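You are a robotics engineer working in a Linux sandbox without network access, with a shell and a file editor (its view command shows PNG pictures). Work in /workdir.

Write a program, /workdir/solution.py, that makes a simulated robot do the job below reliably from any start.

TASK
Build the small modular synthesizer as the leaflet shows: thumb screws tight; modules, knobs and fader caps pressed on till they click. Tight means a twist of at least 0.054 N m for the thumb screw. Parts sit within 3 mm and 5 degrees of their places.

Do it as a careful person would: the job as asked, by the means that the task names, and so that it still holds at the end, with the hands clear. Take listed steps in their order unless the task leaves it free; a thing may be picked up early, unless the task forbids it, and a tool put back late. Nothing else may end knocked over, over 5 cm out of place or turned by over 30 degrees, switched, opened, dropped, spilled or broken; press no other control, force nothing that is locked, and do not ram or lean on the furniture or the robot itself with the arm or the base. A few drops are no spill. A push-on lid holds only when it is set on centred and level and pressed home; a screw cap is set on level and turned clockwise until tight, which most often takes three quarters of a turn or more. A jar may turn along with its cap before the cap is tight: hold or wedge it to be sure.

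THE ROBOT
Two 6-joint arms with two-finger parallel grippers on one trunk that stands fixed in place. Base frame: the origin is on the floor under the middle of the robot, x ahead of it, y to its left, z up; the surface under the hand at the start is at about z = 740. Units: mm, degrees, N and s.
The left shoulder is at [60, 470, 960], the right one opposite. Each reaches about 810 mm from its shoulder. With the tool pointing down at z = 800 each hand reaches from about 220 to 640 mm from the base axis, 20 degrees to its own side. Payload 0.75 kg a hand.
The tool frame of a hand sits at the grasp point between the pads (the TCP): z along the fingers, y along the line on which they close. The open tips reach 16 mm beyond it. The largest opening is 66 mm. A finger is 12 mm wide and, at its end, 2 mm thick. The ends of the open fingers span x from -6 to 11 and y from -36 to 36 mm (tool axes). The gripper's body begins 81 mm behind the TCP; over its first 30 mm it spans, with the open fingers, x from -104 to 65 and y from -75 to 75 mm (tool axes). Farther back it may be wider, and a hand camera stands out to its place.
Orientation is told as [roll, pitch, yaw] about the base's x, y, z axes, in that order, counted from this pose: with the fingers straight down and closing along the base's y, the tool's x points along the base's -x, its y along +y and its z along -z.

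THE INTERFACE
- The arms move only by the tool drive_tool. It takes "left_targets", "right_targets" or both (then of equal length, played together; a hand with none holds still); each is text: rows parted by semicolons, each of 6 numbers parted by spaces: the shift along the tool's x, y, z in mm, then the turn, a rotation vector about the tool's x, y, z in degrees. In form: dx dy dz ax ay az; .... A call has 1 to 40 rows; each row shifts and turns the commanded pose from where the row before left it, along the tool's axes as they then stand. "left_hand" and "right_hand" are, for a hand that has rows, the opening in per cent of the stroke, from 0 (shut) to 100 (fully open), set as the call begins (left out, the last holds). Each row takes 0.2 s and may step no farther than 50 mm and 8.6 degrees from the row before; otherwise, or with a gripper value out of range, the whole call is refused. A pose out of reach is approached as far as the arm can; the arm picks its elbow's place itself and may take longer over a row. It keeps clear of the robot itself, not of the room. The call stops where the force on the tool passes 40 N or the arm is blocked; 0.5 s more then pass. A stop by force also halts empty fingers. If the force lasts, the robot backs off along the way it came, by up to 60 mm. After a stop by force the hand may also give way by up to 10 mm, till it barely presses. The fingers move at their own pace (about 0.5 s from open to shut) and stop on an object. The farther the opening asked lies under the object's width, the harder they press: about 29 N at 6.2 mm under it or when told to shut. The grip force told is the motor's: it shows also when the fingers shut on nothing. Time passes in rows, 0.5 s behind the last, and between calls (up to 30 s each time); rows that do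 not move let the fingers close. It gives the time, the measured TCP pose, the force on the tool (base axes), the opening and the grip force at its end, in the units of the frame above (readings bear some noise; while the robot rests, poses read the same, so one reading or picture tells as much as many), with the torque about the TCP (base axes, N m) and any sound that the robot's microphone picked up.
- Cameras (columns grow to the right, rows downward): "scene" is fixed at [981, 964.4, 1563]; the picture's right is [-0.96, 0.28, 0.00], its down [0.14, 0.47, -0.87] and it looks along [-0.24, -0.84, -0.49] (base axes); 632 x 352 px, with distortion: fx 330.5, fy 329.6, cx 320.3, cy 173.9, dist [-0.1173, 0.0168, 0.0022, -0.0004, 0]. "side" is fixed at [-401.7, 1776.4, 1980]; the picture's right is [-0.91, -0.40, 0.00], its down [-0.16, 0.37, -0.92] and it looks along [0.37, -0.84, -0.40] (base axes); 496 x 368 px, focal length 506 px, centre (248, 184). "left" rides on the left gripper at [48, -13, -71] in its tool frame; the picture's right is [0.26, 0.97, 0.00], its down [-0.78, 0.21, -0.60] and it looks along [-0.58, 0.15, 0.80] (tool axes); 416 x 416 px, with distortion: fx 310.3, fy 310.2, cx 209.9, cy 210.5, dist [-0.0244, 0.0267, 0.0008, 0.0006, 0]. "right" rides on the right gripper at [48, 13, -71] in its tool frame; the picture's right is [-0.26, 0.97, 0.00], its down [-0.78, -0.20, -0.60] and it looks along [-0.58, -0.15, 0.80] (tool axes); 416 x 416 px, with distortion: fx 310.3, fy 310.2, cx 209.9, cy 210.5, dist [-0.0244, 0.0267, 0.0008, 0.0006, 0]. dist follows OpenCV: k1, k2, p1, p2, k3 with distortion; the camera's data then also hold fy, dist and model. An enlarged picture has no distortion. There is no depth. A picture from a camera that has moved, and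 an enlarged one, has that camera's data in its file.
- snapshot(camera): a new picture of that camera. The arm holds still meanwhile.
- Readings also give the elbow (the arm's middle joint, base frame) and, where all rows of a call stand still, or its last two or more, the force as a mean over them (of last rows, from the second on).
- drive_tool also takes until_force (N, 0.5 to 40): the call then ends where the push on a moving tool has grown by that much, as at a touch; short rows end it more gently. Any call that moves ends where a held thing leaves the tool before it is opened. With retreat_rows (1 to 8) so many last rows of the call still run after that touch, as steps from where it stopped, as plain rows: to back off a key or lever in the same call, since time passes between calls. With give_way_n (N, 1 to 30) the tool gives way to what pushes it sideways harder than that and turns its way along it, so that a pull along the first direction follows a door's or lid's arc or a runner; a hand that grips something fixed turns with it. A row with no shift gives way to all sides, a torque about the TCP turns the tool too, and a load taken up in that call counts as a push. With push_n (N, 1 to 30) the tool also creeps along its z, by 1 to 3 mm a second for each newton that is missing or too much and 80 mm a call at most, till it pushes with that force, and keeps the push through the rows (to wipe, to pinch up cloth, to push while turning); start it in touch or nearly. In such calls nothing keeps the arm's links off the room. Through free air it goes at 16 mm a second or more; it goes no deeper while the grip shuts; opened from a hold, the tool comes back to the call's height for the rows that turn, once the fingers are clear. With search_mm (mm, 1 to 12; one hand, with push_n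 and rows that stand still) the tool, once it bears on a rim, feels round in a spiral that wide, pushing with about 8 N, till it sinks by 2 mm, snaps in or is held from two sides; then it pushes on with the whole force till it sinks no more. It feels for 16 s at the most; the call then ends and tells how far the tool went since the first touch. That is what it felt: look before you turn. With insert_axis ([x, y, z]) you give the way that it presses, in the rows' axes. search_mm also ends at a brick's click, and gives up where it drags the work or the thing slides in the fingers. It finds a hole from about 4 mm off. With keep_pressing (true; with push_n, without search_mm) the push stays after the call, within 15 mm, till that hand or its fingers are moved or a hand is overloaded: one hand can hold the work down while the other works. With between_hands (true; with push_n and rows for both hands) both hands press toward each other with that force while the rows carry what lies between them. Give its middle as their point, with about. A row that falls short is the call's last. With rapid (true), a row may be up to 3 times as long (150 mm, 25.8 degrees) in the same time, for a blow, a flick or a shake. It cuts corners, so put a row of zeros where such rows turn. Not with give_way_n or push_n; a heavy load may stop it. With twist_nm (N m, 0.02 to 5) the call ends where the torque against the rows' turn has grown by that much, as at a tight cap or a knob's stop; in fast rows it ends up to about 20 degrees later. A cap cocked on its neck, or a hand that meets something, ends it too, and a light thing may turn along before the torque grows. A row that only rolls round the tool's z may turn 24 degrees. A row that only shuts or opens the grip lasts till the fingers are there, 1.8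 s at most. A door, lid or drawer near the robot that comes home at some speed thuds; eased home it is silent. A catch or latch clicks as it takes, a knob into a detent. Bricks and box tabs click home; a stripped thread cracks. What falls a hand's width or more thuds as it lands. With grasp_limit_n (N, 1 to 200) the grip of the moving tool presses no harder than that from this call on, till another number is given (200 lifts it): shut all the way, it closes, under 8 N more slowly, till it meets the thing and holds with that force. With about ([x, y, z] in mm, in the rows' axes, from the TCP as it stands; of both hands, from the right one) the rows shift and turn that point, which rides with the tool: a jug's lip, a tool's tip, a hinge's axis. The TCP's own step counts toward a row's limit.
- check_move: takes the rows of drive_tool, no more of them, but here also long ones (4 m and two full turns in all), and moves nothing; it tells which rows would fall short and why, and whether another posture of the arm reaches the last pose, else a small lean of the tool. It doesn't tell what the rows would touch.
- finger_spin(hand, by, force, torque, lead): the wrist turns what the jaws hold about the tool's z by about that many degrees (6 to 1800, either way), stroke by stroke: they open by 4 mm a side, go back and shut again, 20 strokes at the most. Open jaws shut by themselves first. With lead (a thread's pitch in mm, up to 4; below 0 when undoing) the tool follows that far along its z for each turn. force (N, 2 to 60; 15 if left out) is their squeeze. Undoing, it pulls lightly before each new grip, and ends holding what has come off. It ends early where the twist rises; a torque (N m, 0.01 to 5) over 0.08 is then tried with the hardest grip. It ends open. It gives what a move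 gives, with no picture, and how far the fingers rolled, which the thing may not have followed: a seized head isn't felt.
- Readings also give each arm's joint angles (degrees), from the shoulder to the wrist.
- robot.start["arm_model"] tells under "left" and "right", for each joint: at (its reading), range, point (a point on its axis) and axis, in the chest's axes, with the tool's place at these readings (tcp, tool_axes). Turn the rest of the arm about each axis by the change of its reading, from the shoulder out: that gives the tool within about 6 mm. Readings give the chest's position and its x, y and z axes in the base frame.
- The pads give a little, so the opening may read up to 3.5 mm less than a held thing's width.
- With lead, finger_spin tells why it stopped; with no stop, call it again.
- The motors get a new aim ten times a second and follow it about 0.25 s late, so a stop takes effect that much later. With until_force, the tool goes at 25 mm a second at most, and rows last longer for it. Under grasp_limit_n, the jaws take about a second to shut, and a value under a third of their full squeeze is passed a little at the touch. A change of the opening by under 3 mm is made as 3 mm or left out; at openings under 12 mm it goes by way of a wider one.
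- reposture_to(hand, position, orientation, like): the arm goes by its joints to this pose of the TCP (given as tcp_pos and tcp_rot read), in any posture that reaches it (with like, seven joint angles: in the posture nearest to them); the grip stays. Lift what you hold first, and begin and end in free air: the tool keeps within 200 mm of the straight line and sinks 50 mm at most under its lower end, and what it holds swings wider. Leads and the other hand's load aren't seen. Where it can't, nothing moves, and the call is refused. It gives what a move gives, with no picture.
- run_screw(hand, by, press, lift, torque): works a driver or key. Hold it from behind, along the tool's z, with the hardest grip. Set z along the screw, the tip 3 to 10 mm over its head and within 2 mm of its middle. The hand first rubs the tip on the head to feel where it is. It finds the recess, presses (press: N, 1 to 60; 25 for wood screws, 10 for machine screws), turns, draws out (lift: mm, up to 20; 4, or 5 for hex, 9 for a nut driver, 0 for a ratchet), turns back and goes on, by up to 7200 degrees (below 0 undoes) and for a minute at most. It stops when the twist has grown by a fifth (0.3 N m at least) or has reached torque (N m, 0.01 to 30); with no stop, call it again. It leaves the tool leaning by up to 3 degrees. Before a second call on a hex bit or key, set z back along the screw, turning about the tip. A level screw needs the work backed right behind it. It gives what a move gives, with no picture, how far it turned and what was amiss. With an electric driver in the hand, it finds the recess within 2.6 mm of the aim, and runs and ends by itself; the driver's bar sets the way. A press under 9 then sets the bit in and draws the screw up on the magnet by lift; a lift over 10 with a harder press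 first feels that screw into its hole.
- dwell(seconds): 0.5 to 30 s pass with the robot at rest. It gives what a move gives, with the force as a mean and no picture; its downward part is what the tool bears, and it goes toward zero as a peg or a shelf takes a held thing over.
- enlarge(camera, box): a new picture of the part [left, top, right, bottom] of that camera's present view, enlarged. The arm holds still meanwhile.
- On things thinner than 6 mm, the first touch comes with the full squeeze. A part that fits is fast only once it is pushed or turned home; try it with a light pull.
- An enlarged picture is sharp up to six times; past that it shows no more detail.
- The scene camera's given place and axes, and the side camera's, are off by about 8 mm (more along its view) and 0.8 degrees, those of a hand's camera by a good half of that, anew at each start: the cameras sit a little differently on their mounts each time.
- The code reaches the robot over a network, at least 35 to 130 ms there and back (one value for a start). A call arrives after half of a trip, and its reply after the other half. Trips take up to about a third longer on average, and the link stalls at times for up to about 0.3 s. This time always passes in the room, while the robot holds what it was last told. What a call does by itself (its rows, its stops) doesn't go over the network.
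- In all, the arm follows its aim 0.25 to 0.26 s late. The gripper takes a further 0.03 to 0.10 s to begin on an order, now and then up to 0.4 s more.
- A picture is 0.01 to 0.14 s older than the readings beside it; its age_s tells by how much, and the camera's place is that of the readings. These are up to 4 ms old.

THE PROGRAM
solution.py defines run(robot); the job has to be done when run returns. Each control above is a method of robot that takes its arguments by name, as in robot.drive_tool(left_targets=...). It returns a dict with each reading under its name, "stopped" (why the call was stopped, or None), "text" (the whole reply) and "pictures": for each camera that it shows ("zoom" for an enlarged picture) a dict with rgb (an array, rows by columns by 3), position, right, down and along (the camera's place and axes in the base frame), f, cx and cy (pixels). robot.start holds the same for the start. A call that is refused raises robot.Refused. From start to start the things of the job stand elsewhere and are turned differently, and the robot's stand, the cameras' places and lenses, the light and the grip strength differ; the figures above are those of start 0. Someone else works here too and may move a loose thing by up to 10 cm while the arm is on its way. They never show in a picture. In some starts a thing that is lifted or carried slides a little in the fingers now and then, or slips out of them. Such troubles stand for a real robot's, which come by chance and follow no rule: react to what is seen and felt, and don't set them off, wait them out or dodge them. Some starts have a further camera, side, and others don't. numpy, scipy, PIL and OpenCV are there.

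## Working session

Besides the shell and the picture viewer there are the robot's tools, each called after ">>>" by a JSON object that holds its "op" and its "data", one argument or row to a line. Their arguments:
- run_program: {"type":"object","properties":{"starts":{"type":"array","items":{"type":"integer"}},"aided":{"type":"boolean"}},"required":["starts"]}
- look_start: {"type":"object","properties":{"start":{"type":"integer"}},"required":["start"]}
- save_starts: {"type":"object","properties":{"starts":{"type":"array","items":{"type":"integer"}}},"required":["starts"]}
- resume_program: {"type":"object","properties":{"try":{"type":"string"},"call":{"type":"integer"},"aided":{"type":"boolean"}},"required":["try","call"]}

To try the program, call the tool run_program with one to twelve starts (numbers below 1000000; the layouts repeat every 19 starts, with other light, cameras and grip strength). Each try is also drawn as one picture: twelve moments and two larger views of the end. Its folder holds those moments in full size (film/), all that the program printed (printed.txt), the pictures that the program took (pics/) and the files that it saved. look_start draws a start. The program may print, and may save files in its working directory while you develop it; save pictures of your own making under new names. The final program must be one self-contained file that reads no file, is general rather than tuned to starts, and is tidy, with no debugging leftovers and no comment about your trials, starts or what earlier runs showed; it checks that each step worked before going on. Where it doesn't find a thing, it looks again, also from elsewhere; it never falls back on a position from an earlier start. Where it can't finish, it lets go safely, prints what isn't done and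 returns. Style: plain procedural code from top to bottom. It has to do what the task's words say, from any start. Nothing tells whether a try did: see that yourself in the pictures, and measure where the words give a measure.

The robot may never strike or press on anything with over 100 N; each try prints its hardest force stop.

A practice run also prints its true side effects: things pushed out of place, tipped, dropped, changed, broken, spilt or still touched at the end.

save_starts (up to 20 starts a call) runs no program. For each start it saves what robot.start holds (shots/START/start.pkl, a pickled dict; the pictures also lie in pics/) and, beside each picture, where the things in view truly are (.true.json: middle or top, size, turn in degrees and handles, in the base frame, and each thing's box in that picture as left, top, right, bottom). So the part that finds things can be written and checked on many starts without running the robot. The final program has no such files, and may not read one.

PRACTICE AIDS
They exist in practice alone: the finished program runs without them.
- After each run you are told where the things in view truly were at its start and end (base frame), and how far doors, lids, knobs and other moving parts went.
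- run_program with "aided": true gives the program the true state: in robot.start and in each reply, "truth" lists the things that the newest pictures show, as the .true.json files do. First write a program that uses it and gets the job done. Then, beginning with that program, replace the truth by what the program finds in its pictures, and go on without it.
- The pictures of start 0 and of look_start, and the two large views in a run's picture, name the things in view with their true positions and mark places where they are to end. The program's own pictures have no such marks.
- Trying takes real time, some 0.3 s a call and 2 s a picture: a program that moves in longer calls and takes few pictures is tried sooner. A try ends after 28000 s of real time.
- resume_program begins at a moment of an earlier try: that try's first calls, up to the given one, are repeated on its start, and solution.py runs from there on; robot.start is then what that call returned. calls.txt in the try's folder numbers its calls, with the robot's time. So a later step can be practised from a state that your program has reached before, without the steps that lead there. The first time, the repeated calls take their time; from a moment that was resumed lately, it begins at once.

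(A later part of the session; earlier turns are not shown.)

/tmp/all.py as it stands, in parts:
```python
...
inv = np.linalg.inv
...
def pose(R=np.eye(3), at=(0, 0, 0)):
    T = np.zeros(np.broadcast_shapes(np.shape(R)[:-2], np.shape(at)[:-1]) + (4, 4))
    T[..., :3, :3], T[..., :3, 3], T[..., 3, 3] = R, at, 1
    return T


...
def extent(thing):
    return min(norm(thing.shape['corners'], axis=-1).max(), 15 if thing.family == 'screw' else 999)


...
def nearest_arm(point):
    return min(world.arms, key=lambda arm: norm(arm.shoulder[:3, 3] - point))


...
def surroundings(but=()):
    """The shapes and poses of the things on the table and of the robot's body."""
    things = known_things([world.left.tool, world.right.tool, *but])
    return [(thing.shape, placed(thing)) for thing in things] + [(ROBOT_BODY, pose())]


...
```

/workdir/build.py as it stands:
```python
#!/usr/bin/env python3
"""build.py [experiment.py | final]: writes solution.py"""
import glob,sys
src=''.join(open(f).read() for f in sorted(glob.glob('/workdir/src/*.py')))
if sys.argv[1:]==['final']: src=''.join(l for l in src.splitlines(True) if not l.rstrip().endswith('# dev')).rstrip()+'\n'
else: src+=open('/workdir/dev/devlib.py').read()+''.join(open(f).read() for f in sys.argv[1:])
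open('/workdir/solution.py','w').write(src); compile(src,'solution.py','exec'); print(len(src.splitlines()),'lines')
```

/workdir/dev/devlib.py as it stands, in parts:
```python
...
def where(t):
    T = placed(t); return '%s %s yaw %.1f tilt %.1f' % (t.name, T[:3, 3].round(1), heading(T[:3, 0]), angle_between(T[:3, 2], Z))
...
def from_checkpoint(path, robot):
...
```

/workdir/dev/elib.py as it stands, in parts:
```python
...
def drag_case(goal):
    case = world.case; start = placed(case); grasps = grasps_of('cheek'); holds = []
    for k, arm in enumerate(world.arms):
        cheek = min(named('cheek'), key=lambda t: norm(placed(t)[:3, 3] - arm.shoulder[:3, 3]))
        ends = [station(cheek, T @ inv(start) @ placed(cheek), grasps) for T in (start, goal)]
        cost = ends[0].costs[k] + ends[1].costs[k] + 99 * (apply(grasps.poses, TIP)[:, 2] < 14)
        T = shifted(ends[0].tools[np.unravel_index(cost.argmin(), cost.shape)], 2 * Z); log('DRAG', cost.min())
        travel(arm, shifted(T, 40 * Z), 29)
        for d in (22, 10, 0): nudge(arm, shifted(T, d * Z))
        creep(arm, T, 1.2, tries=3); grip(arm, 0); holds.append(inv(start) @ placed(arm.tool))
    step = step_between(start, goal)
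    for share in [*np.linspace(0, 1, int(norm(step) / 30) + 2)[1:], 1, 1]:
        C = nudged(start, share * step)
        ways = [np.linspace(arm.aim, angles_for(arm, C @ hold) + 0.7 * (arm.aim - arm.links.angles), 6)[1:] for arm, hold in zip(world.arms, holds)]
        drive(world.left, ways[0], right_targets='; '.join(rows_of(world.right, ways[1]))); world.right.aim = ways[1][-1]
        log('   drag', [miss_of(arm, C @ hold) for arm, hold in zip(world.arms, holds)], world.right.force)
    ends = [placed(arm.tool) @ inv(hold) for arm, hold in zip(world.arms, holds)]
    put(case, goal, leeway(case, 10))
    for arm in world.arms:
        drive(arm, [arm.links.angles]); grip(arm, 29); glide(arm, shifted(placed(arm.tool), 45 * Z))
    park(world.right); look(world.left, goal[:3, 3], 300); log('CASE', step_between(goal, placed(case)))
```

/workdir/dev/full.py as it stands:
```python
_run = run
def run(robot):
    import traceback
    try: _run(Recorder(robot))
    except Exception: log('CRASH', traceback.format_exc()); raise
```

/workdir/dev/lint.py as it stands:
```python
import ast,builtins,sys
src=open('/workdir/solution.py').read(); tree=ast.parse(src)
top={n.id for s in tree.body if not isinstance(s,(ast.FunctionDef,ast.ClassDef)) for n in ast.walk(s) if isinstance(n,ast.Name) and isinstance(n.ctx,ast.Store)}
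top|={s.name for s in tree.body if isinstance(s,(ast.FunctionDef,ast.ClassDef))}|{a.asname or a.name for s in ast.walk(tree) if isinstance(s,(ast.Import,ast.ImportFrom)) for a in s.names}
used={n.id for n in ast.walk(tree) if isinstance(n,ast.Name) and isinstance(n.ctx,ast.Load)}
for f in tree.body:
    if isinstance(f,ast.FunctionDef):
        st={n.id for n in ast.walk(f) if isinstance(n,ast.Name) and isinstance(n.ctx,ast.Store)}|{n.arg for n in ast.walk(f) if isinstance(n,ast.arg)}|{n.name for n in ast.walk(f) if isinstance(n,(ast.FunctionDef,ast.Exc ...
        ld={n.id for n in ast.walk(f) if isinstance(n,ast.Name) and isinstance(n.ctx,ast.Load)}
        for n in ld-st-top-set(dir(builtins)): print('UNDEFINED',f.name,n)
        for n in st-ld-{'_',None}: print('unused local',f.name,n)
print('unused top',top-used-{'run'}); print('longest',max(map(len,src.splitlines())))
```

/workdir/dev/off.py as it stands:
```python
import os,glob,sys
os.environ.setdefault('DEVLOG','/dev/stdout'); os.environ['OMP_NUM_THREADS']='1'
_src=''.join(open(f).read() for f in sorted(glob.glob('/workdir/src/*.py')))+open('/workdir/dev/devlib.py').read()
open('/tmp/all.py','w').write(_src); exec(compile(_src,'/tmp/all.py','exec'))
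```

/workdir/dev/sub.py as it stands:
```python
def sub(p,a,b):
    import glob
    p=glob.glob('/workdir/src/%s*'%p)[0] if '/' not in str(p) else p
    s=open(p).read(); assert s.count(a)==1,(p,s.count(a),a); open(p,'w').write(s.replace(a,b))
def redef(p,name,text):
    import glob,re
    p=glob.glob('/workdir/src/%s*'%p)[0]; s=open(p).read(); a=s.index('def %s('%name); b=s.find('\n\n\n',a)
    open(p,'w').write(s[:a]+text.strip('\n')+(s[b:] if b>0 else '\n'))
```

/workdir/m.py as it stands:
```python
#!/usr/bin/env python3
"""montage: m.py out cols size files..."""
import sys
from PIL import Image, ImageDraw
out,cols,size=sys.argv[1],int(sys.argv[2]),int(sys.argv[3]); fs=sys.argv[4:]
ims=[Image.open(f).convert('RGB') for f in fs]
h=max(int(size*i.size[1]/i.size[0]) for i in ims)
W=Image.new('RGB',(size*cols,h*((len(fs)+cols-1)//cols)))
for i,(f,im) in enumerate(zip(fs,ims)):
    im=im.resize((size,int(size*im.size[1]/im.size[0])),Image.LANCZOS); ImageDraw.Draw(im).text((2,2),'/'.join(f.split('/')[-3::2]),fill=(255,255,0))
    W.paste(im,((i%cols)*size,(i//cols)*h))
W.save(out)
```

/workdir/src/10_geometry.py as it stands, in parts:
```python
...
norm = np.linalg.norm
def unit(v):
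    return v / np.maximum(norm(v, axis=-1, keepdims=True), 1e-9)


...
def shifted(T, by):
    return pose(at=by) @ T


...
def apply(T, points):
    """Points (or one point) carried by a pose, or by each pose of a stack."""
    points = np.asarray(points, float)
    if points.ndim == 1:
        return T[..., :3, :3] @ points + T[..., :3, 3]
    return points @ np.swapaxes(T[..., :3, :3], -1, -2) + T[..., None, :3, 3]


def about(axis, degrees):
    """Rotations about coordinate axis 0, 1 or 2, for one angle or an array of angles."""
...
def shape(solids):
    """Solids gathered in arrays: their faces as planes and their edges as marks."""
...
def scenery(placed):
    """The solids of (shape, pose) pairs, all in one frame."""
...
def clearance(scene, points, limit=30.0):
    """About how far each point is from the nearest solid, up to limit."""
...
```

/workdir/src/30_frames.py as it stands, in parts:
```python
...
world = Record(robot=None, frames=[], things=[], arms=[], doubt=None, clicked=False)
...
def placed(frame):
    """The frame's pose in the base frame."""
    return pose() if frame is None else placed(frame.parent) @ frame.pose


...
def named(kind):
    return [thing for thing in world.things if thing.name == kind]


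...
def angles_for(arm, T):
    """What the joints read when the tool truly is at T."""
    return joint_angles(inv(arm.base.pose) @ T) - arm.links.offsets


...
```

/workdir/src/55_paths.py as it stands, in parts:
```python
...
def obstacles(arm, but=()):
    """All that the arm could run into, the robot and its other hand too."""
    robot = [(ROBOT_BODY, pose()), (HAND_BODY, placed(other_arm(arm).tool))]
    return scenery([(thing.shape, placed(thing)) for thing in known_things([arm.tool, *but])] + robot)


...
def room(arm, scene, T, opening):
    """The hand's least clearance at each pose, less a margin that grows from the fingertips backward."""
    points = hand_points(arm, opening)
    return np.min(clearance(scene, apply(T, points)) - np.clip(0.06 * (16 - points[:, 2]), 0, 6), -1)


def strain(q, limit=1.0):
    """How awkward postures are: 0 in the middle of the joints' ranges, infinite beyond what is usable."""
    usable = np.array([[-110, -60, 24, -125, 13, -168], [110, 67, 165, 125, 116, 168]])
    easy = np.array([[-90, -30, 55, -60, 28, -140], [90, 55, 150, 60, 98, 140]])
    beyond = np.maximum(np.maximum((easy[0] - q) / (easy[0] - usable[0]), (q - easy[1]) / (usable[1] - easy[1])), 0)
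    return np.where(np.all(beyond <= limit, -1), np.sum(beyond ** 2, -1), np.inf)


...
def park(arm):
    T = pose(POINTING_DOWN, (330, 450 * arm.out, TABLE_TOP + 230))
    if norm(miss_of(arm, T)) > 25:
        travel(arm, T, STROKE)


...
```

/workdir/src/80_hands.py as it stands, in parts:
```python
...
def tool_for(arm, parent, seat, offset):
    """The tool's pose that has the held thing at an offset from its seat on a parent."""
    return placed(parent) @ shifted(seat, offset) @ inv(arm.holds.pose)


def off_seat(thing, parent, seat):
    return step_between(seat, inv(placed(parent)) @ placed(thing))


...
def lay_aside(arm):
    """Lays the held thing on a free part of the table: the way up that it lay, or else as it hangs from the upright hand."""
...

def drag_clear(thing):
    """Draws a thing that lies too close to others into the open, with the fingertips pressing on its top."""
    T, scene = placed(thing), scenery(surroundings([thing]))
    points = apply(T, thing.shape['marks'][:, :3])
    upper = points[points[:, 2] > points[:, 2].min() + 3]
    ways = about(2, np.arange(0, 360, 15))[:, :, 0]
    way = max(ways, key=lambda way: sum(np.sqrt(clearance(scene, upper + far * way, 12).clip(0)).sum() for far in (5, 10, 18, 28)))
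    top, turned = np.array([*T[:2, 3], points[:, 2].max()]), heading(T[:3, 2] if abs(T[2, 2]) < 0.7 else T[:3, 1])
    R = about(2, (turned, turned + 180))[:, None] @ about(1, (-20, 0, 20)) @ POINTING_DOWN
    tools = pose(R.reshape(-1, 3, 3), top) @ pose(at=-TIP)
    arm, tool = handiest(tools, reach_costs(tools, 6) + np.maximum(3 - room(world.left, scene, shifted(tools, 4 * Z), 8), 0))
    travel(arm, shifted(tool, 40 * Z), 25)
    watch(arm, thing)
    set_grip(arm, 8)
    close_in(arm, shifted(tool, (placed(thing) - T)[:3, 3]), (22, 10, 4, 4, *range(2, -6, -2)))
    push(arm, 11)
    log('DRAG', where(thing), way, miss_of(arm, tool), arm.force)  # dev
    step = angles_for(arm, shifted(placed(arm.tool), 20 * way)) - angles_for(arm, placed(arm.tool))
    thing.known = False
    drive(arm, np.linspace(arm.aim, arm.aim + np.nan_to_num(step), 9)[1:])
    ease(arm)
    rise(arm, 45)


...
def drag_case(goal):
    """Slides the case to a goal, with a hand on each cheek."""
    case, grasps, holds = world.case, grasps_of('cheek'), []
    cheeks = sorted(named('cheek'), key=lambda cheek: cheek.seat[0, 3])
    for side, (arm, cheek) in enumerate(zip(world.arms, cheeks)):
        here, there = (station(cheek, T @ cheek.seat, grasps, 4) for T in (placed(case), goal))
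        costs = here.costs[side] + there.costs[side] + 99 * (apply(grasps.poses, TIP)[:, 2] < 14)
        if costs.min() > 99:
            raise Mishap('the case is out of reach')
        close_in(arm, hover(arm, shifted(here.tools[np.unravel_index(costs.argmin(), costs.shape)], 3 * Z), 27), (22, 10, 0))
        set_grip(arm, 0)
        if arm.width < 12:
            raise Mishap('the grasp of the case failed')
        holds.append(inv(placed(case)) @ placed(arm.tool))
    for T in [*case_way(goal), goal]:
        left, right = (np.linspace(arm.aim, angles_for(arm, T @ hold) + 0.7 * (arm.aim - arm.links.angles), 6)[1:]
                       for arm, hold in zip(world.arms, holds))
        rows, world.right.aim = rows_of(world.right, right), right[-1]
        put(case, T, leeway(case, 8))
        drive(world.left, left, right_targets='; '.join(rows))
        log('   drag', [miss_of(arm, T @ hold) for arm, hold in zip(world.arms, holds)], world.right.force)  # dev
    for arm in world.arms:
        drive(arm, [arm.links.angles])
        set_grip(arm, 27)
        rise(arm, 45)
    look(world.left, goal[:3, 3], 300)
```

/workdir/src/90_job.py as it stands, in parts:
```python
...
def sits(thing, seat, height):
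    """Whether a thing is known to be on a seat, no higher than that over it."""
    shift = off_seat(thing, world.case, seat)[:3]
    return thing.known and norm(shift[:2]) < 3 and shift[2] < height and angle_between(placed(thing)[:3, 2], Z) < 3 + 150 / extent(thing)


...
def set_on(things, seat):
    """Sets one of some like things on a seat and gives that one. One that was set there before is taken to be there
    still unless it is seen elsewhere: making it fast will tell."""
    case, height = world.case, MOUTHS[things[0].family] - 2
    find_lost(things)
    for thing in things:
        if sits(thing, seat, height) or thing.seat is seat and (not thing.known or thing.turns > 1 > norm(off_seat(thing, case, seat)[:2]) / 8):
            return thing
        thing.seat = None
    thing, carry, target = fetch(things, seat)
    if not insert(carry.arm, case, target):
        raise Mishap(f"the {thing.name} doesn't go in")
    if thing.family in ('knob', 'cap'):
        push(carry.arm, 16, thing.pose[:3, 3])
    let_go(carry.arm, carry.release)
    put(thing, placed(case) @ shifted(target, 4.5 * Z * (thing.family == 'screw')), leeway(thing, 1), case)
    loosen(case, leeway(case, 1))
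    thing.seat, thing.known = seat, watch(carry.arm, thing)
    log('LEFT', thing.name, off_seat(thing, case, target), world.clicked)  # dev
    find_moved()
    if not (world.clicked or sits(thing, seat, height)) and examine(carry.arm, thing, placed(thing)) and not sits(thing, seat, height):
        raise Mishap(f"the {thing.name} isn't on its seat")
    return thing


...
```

```bash
cd /workdir
dev/seg 028_start47 392 9999 ' \. [lr] |rel |view|in tool' 190 | head -50; python3 m.py /tmp/a.jpg 2 600 $(ls runs/028_start47/v*.jpg | tail -2)
```

```text
 394.2 LEFT cheek [-0.12 -0.76 0.18 0.11 -0.02 0.4 ] False
 404.8 PRESSED False right [ 0.04 -1.02 -0.85] [ 6.31 7.55 15.47]
 407.5 CHECKPOINT s1 call 291
 407.5 STEP 1 cheek
 423.7 REFIT cheek True 0.75 [-0.04 0.91 -0.01 -0. -0.01 -0.28]
 433.3 DRAG cheek [495.9 -40.9 748.2] yaw -54.9 tilt 89.4 [ 0.71 -0.71 0. ] [-0.37 -1.51 -1.61] [9.9 6.7 7.9]
 437.4 MISHAP the cheek couldn't be grasped where it lay
 442.1 STEP 1 cheek
 447.4 fits cheek s0.82 a0.52 [497. -42. 748.] tilt 90 hz -90 hx -138 | s0.38 a0.29 [503. -52. 770.] tilt 20 hz 87 hx 90
 451.7 fits cheek s0.89 a0.52 [497. -42. 748.] tilt 90 hz -90 hx 125 | s0.26 a0.12 [499. -61. 768.] tilt 4 hz -100 hx 89
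 451.7 holes -90.0 0
 451.7 holes 90.0 -0.27
 465.0 REFIT cheek False 0.78 [0. 0. 0. 0. 0. 0.]
 480.8 DRAG cheek [497. -41.5 748.1] yaw 135.4 tilt 90.3 [ 0.71 -0.71 0. ] [-0.6 -1.31 -1.42] [ 1.5 1.23 14.2 ]
 486.0 MISHAP the cheek couldn't be grasped where it lay
 490.7 STEP 1 cheek
 495.7 fits cheek s0.83 a0.52 [497. -42. 748.] tilt 90 hz -91 hx 127 | s0.37 a0.28 [499. -53. 772.] tilt 18 hz 92 hx 89
 499.8 fits cheek s0.88 a0.52 [497. -42. 748.] tilt 90 hz -90 hx 108 | s0.27 a0.12 [499. -60. 775.] tilt 3 hz -135 hx 89
 499.8 holes -90.0 0
 499.8 holes 90.0 -0.26
 513.1 REFIT cheek False 0.71 [0. 0. 0. 0. 0. 0.]
 525.1 DRAG cheek [496.9 -42.1 748.1] yaw 108.3 tilt 90.4 [ 0.71 -0.71 0. ] [-0.33 0.03 -1.77] [ 9.56 7.34 13.72]
 530.0 MISHAP the cheek couldn't be grasped where it lay
 534.9 STEP 1 cheek
 539.5 fits cheek s0.85 a0.52 [497. -42. 749.] tilt 90 hz -90 hx 109 | s0.36 a0.26 [499. -53. 773.] tilt 18 hz 93 hx 89
 543.7 fits cheek s0.90 a0.52 [497. -42. 748.] tilt 91 hz -90 hx 105 | s0.25 a0.13 [499. -60. 773.] tilt 4 hz -112 hx 89
 543.7 holes -90.0 0
 543.7 holes 90.0 -0.3
 557.1 REFIT cheek False 0.7 [0. 0. 0. 0. 0. 0.]
 567.5 DRAG cheek [496.6 -42.2 748. ] yaw 107.2 tilt 90.4 [ 0.71 -0.71 0. ] [-1.54 -1.19 -1.43] [ 5.5 2.7 12.6]
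 572.4 MISHAP the cheek couldn't be grasped where it lay
 577.2 STEP 1 cheek
 581.9 fits cheek s0.82 a0.52 [497. -42. 748.] tilt 90 hz -91 hx 130 | s0.40 a0.27 [499. -53. 772.] tilt 19 hz 91 hx 89
 586.1 fits cheek s0.88 a0.51 [497. -42. 748.] tilt 90 hz -90 hx 117 | s0.29 a0.12 [499. -60. 768.] tilt 5 hz -99 hx 89
 586.1 holes -90.0 0
 586.1 holes 90.0 -0.26
 609.6 DRAG cheek [497.3 -40.6 748.1] yaw 118.4 tilt 90.3 [ 0.5 -0.87 0. ] [-0.93 -1.63 -1.77] [-6.19 -5.23 11.79]
 614.6 MISHAP the cheek couldn't be grasped where it lay
 619.3 STEP 1 cheek
 624.0 fits cheek s0.82 a0.53 [497. -43. 748.] tilt 90 hz -90 hx 125 | s0.38 a0.27 [499. -53. 772.] tilt 18 hz 91 hx 89
 628.0 fits cheek s0.88 a0.53 [497. -43. 748.] tilt 91 hz -90 hx 114 | s0.21 a0.19 [499. -58. 764.] tilt 0 hz 62 hx 90
 628.0 holes -90.0 0
 628.0 holes 90.0 -0.29
 641.7 REFIT cheek False 0.78 [0. 0. 0. 0. 0. 0.]
 653.4 DRAG cheek [496.9 -42. 748.1] yaw 111.6 tilt 90.4 [ 0.71 -0.71 0. ] [-1.33 -1.83 -1.47] [-4.64 -3.58 12.55]
 658.3 MISHAP the cheek couldn't be grasped where it lay
 663.0 STEP 1 cheek
 667.7 fits cheek s0.83 a0.53 [497. -43. 748.] tilt 90 hz -91 hx 118 | s0.29 a0.29 [503. -53. 771.] tilt 19 hz 91 hx 89
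 672.1 fits cheek s0.89 a0.53 [497. -43. 748.] tilt 90 hz -90 hx 112 | s0.25 a0.16 [497. -60. 768.] tilt 8 hz -96 hx 89
 672.1 holes -90.0 0
```

View /tmp/a.jpg

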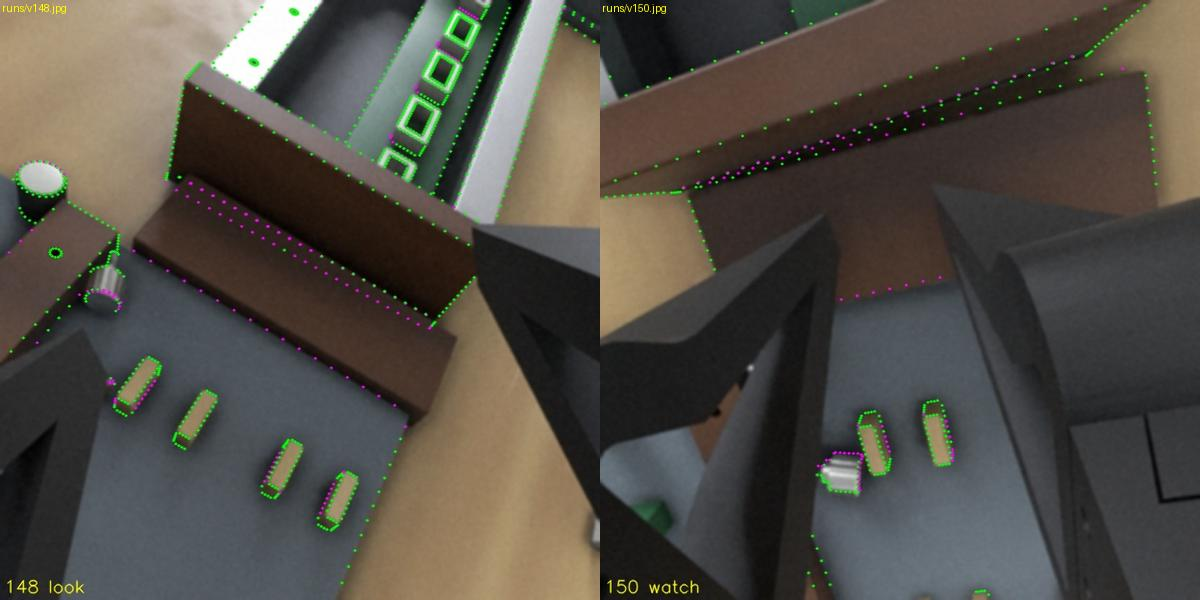

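```bash
cd /workdir && sed -n '/^def clearance/,/^$/p' src/10_geometry.py; cat > /tmp/e.py <<'E'
exec(open('dev/sub.py').read())
sub('80','''def drag_clear(thing):''','''def way_into_the_open(scene, points, length):
    """The level shift of a length that gains some points the most room without running them into anything or off the table."""
    ways = length * about(2, np.arange(0, 360, 10))[:, :, 0]
    gaps = clearance(scene, points + ways[:, None, None] * np.reshape((0.25, 0.5, 0.9, 1.4), (4, 1, 1)), 12)
    ends = points.mean(0) + ways
    costs = -np.sqrt(gaps.clip(0)).mean((1, 2)) - 0.2 * gaps.min(2).clip(-4, 0).mean(1) + (ends[:, 0] < world.edge + length)
    return ways[np.argmin(costs + norm(ends - nearest_arm(points[0]).shoulder[:3, 3], axis=1) / 500)]


def drag_clear(thing):''')
sub('80','''    upper = points[points[:, 2] > points[:, 2].min() + 3]
    ways = about(2, np.arange(0, 360, 15))[:, :, 0]
    way = max(ways, key=lambda way: sum(np.sqrt(clearance(scene, upper + far * way, 12).clip(0)).sum() for far in (5, 10, 18, 28)))
''','''    way = way_into_the_open(scene, points[points[:, 2] > points[:, 2].min() + 3], 13 + extent(thing) / 2)
''')
sub('80',"shifted(placed(arm.tool), 20 * way)","shifted(placed(arm.tool), way)")
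sub('80',"""    for side, (arm, cheek) in enumerate(zip(world.arms, cheeks)):""","""    park(world.right)
    for side, (arm, cheek) in enumerate(zip(world.arms, cheeks)):""")
sub('90',"""        if sits(thing, seat, height) or thing.seat is seat and (not thing.known or thing.turns > 1 > norm(off_seat(thing, case, seat)[:2]) / 8):
""","""        threaded = thing.turns > 1 and norm(off_seat(thing, case, seat)[:2]) < 8
        if sits(thing, seat, height) or thing.seat is seat and (threaded or not thing.known):
""")
E
python3 /tmp/e.py; cat > /tmp/q.py <<'E'
exec(open('/workdir/dev/off.py').read())
def old(thing):
    T, scene = placed(thing), scenery(surroundings([thing]))
    points = apply(T, thing.shape['marks'][:, :3]); upper = points[points[:, 2] > points[:, 2].min() + 3]
    ways = about(2, np.arange(0, 360, 15))[:, :, 0]
    return max(ways, key=lambda way: sum(np.sqrt(clearance(scene, upper + far * way, 12).clip(0)).sum() for far in (5, 10, 18, 28))), unit(way_into_the_open(scene,upper,13+extent(thing)/2))
from_checkpoint('runs/028_start47/cp_s1.pkl',None)
for t in named('cheek'):
    if t.known: print(where(t),*old(t))
for s in (41,48,51,52,53,74):
    from_checkpoint('runs/028_start%d/cp_s7.pkl'%s,None)
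    for t in named('screw'):
        if t.known and placed(t)[2,2]<.5: print(s,where(t),*old(t))
E
python3 /tmp/q.py; grep -a DRAG runs/028*/log.txt | grep screw | cut -c14-120
```

```text
def clearance(scene, points, limit=30.0):
    """About how far each point is from the nearest solid, up to limit."""
    flat = points.reshape(-1, 3)
    point, solid = np.nonzero(cdist(flat, scene['centre']) < scene['extent'] + limit)
    beyond = np.einsum('nij,nj->ni', scene['normals'][solid], flat[point]) - scene['offsets'][solid]
    k = np.flatnonzero(scene['radius'][solid] > 0)
    radial = norm(np.cross(flat[point[k]] - scene['centre'][solid[k]], scene['axis'][solid[k]]), axis=1)
    beyond[k, 0], beyond[k, 1:4] = radial - scene['radius'][solid[k]], -1e3
    gaps = np.full(len(flat), float(limit))
    np.minimum.at(gaps, point, norm(np.maximum(beyond, 0), axis=1) + np.minimum(beyond.max(1), 0))
    return gaps.reshape(points.shape[:-1])

cheek [495.6 -41.6 748.4] yaw -68.4 tilt 89.4 [ 0.71 -0.71  0.  ] [1. 0. 0.]
41 screw [ 399.8 -334.3  755.5] yaw -118.1 tilt 87.5 [-0.71 -0.71  0.  ] [-0.77 -0.64  0.  ]
41 screw [ 450.4 -369.8  756.4] yaw -134.2 tilt 88.2 [ 0.26 -0.97  0.  ] [ 0.17 -0.98  0.  ]
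41 screw [ 444.  -317.2  757.6] yaw 160.5 tilt 89.8 [1. 0. 0.] [ 0.98 -0.17  0.  ]
41 screw [ 461.2 -236.9  755. ] yaw 35.4 tilt 88.9 [0. 1. 0.] [0. 1. 0.]
48 screw [ 452.1 -123.5  755.6] yaw 66.6 tilt 91.4 [ 0.26 -0.97  0.  ] [ 0.17 -0.98  0.  ]
48 screw [ 447.6 -223.4  755.9] yaw 118.9 tilt 87.3 [ 0.5  -0.87  0.  ] [ 0.34 -0.94  0.  ]
51 screw [ 400.8 -437.9  755.1] yaw -116.6 tilt 89.7 [-0.5  -0.87  0.  ] [-0.5  -0.87  0.  ]
51 screw [ 457.1 -365.5  755.6] yaw 125.8 tilt 91.0 [0.5  0.87 0.  ] [0.17 0.98 0.  ]
51 screw [ 398.2 -354.8  756.4] yaw 111.5 tilt 87.0 [-0.5   0.87  0.  ] [-0.34 -0.94  0.  ]
51 screw [ 455.9 -288.1  755.4] yaw -49.4 tilt 88.7 [0.26 0.97 0.  ] [0. 1. 0.]
52 screw [ 390.  -275.5  755.5] yaw 52.9 tilt 90.1 [ 0.71 -0.71  0.  ] [ 0.64 -0.77  0.  ]
52 screw [ 392.7 -236.1  755.4] yaw -94.9 tilt 89.8 [0.26 0.97 0.  ] [0.17 0.98 0.  ]
52 screw [ 344.2 -245.2  755.7] yaw -32.7 tilt 89.8 [-0.71 -0.71  0.  ] [-0.64 -0.77  0.  ]
53 screw [ 503.7 -399.1  755.9] yaw 124.5 tilt 90.0 [0. 1. 0.] [0. 1. 0.]
53 screw [ 490.5 -352.7  756.3] yaw -164.4 tilt 88.4 [1. 0. 0.] [ 0.87 -0.5   0.  ]
53 screw [ 497.8 -305.7  756.4] yaw 143.6 tilt 89.9 [0.5  0.87 0.  ] [0.17 0.98 0.  ]
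74 screw [ 322.6 -222.4  755.8] yaw 108.0 tilt 89.0 [-0.26  0.97  0.  ] [-0.17  0.98  0.  ]
74 screw [ 369.6 -386.8  755. ] yaw -44.8 tilt 94.2 [1. 0. 0.] [ 0.17 -0.98  0.  ]
74 screw [ 377.2 -244.3  756. ] yaw -148.0 tilt 92.4 [0.87 0.5  0.  ] [ 0.17 -0.98  0.  ]
74 screw [ 374.9 -311.2  755.7] yaw -35.7 tilt 89.3 [1. 0. 0.] [ 0.77 -0.64  0.  ]
74 screw [ 324.8 -361.9  755.2] yaw -70.4 tilt 93.1 [-0.87  0.5   0.  ] [-0.94  0.34  0.  ]
t41/log.txt:1685.2 DRAG screw [ 403.  -337.2  756.3] yaw -149.4 tilt 89.8 [-0.71 -0.71  0.  ] [5.8  4.66 4.
t46/log.txt:1966.4 DRAG screw [ 346.4 -212.9  755.5] yaw -125.5 tilt 93.6 [-0.5   0.87  0.  ] [ 0.92 -1.27 
t46/log.txt:2029.1 DRAG screw [ 345.9 -208.2  755.5] yaw 141.1 tilt 90.0 [-1.  0.  0.] [-0.26 -0.23  3.75] 
t48/log.txt:1460.2 DRAG screw [ 439.7 -224.6  755.5] yaw 133.7 tilt 88.3 [ 0.97 -0.26  0.  ] [3.71 3.25 2.1
t51/log.txt:1423.7 DRAG screw [ 397.6 -359.1  756.4] yaw -114.1 tilt 90.7 [-0.5   0.87  0.  ] [2.75 4.7  0.
t52/log.txt:1569.3 DRAG screw [ 385.2 -284.7  755.7] yaw -34.1 tilt 88.9 [ 0.87 -0.5   0.  ] [-0.59 -0.02  
t53/log.txt:1878.8 DRAG screw [ 489.3 -352.3  755.9] yaw -146.8 tilt 88.1 [1. 0. 0.] [-0.14  0.07  3.42] [-
t53/log.txt:1914.2 DRAG screw [ 490.5 -352.9  756.2] yaw -155.0 tilt 88.3 [1. 0. 0.] [-0.49 -0.72  3.21] [-
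t74/log.txt:1687.7 DRAG screw [ 323.7 -362.2  756. ] yaw -57.7 tilt 91.8 [-0.87  0.5   0.  ] [-0.41  1.07  
```

```bash
cd /workdir && cat > /tmp/e.py <<'E'
exec(open('dev/sub.py').read())
sub('80',"costs + norm(ends - nearest_arm(points[0]).shoulder[:3, 3], axis=1) / 500)]","costs + norm(ends - nearest_arm(points[0]).shoulder[:3, 3], axis=1).clip(540) / 150)]")
E
python3 /tmp/e.py; python3 /tmp/q.py | head -1; cat > /tmp/q2.py <<'E'
exec(open('/workdir/dev/off.py').read())
from_checkpoint('/tmp/w39.pkl',None); arm=world.right; th=arm.holds; th.lay=pose()
seat=inv(placed(world.case))@placed(th); T=tool_for(arm,world.case,seat,1*Z)
print(strain(angles_for(arm,T),1.5), room(arm,obstacles(arm),T,arm.width))
set_down=lambda a,T,o: print(T,o, strain(angles_for(a,T@inv(th.pose))))
lay_aside(arm)
E
python3 /tmp/q2.py; sed -n 1,30p dev/dry.py
```

```text
cheek [495.6 -41.6 748.4] yaw -68.4 tilt 89.4 [ 0.71 -0.71  0.  ] [1. 0. 0.]
0.0 8.191458560481351
[[   1.    0.    0.  415.]
 [   0.    1.    0. -420.]
 [   0.    0.    1.  758.]
 [   0.    0.    0.    1.]] 24.8 0.0
import os; os.environ['DEVLOG']='/dev/null'
exec(open('/workdir/dev/off.py').read())
last={}
def log_plan(thing,ends,cost,checks): last['cost']=cost
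def log(*a):
    if a[0]=='work pose': out.append('[W %.0f/%.0f %d,%d,%d]'%(a[1],a[2],a[3][0],a[3][1],a[4]))
for run in sys.argv[1:]:
    from_checkpoint(f'/workdir/runs/{run}/cp_survey.pkl',None); out=[]; case=world.case; t0=time.time(); done=set()
    for kind,seat in leaflet_steps():
        m=kind.endswith('module')
        if kind!='cheek' and m not in done: done.add(m); put(case,work_pose(m),0)
        things=[t for t in named(kind) if t.seat is None and t.known]; goal=placed(case)@seat; s=kind.split()[-1][:2]+':'
        things.sort(key=lambda thing: norm((placed(thing) - goal)[:3, 3]) - 500 * placed(thing)[2, 2])
        for thing in things:
            for k in range(5):
                put(thing, rested(scenery(surroundings([thing])), thing, placed(thing), 4.5), 0)
                c=plan(thing,goal)
                if not c: s+='X'; break
                s+=('%.0f'%last['cost'] if k==0 else '')+c.arm.name[0]; put(thing,c.target,0)
                if c.final: break
            if c: break
        else: s+='!!'+where(thing)
        out.append(s); put(thing,goal,0,case); thing.seat=seat; thing.known=False; case.shape=joined(case.shape,thing.shape,seat[:3,3])
    print(run,'L',int(run.split('start')[1])%19,' '.join(out),'%.0fs'%(time.time()-t0),flush=True)
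```

```bash
cd /workdir && (python3 dev/dry.py 028_start39 028_start41 028_start46 & python3 dev/dry.py 028_start52 028_start53 028_start74; wait) | cut -c1-260; python3 build.py dev/full.py; python3 dev/lint.py | head -3; rm -rf src_031; cp -r src src_031
```

```text
028_start39 L 1 ch:0r ch:5rl [W 4/2 366,70,-90] mo:0l mo:0l mo:0l mo:0l mo:1l [W 9/2 394,55,-90] sc:3r sc:1r sc:8rrr sc:10rrr sc:X!!screw [ 405.1 -133.   746.5] yaw -179.9 tilt 170.0 kn:6r kn:4r kn:3r kn:1r kn:1r kn:6rrr ca:0r ca:4rr 22s
028_start52 L 14 ch:0r ch:2rl [W 4/2 266,10,-90] mo:0l mo:0l mo:0l mo:0l mo:1l [W 3/2 350,-35,-74] sc:0r sc:0r sc:9rrr sc:11rrr sc:10rrr kn:1r kn:0r kn:0r kn:0r kn:0r kn:0r ca:0r ca:0r 40s
028_start53 L 15 ch:0r ch:5rl [W 30/2 353,-65,-90] mo:0l mo:0l mo:2l mo:5l mo:15lr [W 3/1 395,-80,-90] sc:0r sc:0r sc:8rrr sc:X9rrr sc:X!!screw [ 491.  -355.   756.1] yaw -158.7 tilt 87.8 kn:1r kn:0r kn:0r kn:0r kn:0r kn:0r ca:0r ca:8r 37s
028_start41 L 3 ch:0r ch:2rl [W 3/2 303,40,-90] mo:0l mo:0l mo:0l mo:0l mo:1l [W 4/2 359,-35,-82] sc:0r sc:10rrr sc:X11rrr sc:X10rrr sc:X!!screw [ 398.4 -332.5  756. ] yaw -118.6 tilt 87.2 kn:1r kn:0r kn:0r kn:0r kn:0r kn:0r ca:0r ca:8r 57s
028_start46 L 8 ch:0r ch:2rl [W 2/1 322,85,-98] mo:0l mo:0l mo:0l mo:0l mo:0l [W 6/2 336,10,-82] sc:1r sc:8rrr sc:X5rr sc:X6rr sc:X!!screw [ 348.8 -212.4  755.9] yaw -120.0 tilt 91.0 kn:2r kn:1r kn:1r kn:0r kn:0r kn:0r ca:0r ca:6rrr 33s
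028_start74 L 17 ch:0r ch:11rll [W 4/2 294,25,-82] mo:0l mo:0l mo:0l mo:0l mo:2l [W 3/2 336,-35,-82] sc:11rrr sc:8rr sc:6rr sc:XX!!screw [ 369.6 -386.6  756.3] yaw -33.3 tilt 95.8 sc:X!!screw [ 325.1 -361.6  755.9] yaw -45.1 tilt 90.6 kn:1r kn:4r kn:0r kn:0r k
2181 lines
unused local recorded_views start
unused top {'recorded_views', 'true_pose', 'resume', 'sheet', 'show_stats', 'time', 'colour_stats', 'wire'}
longest 383
```

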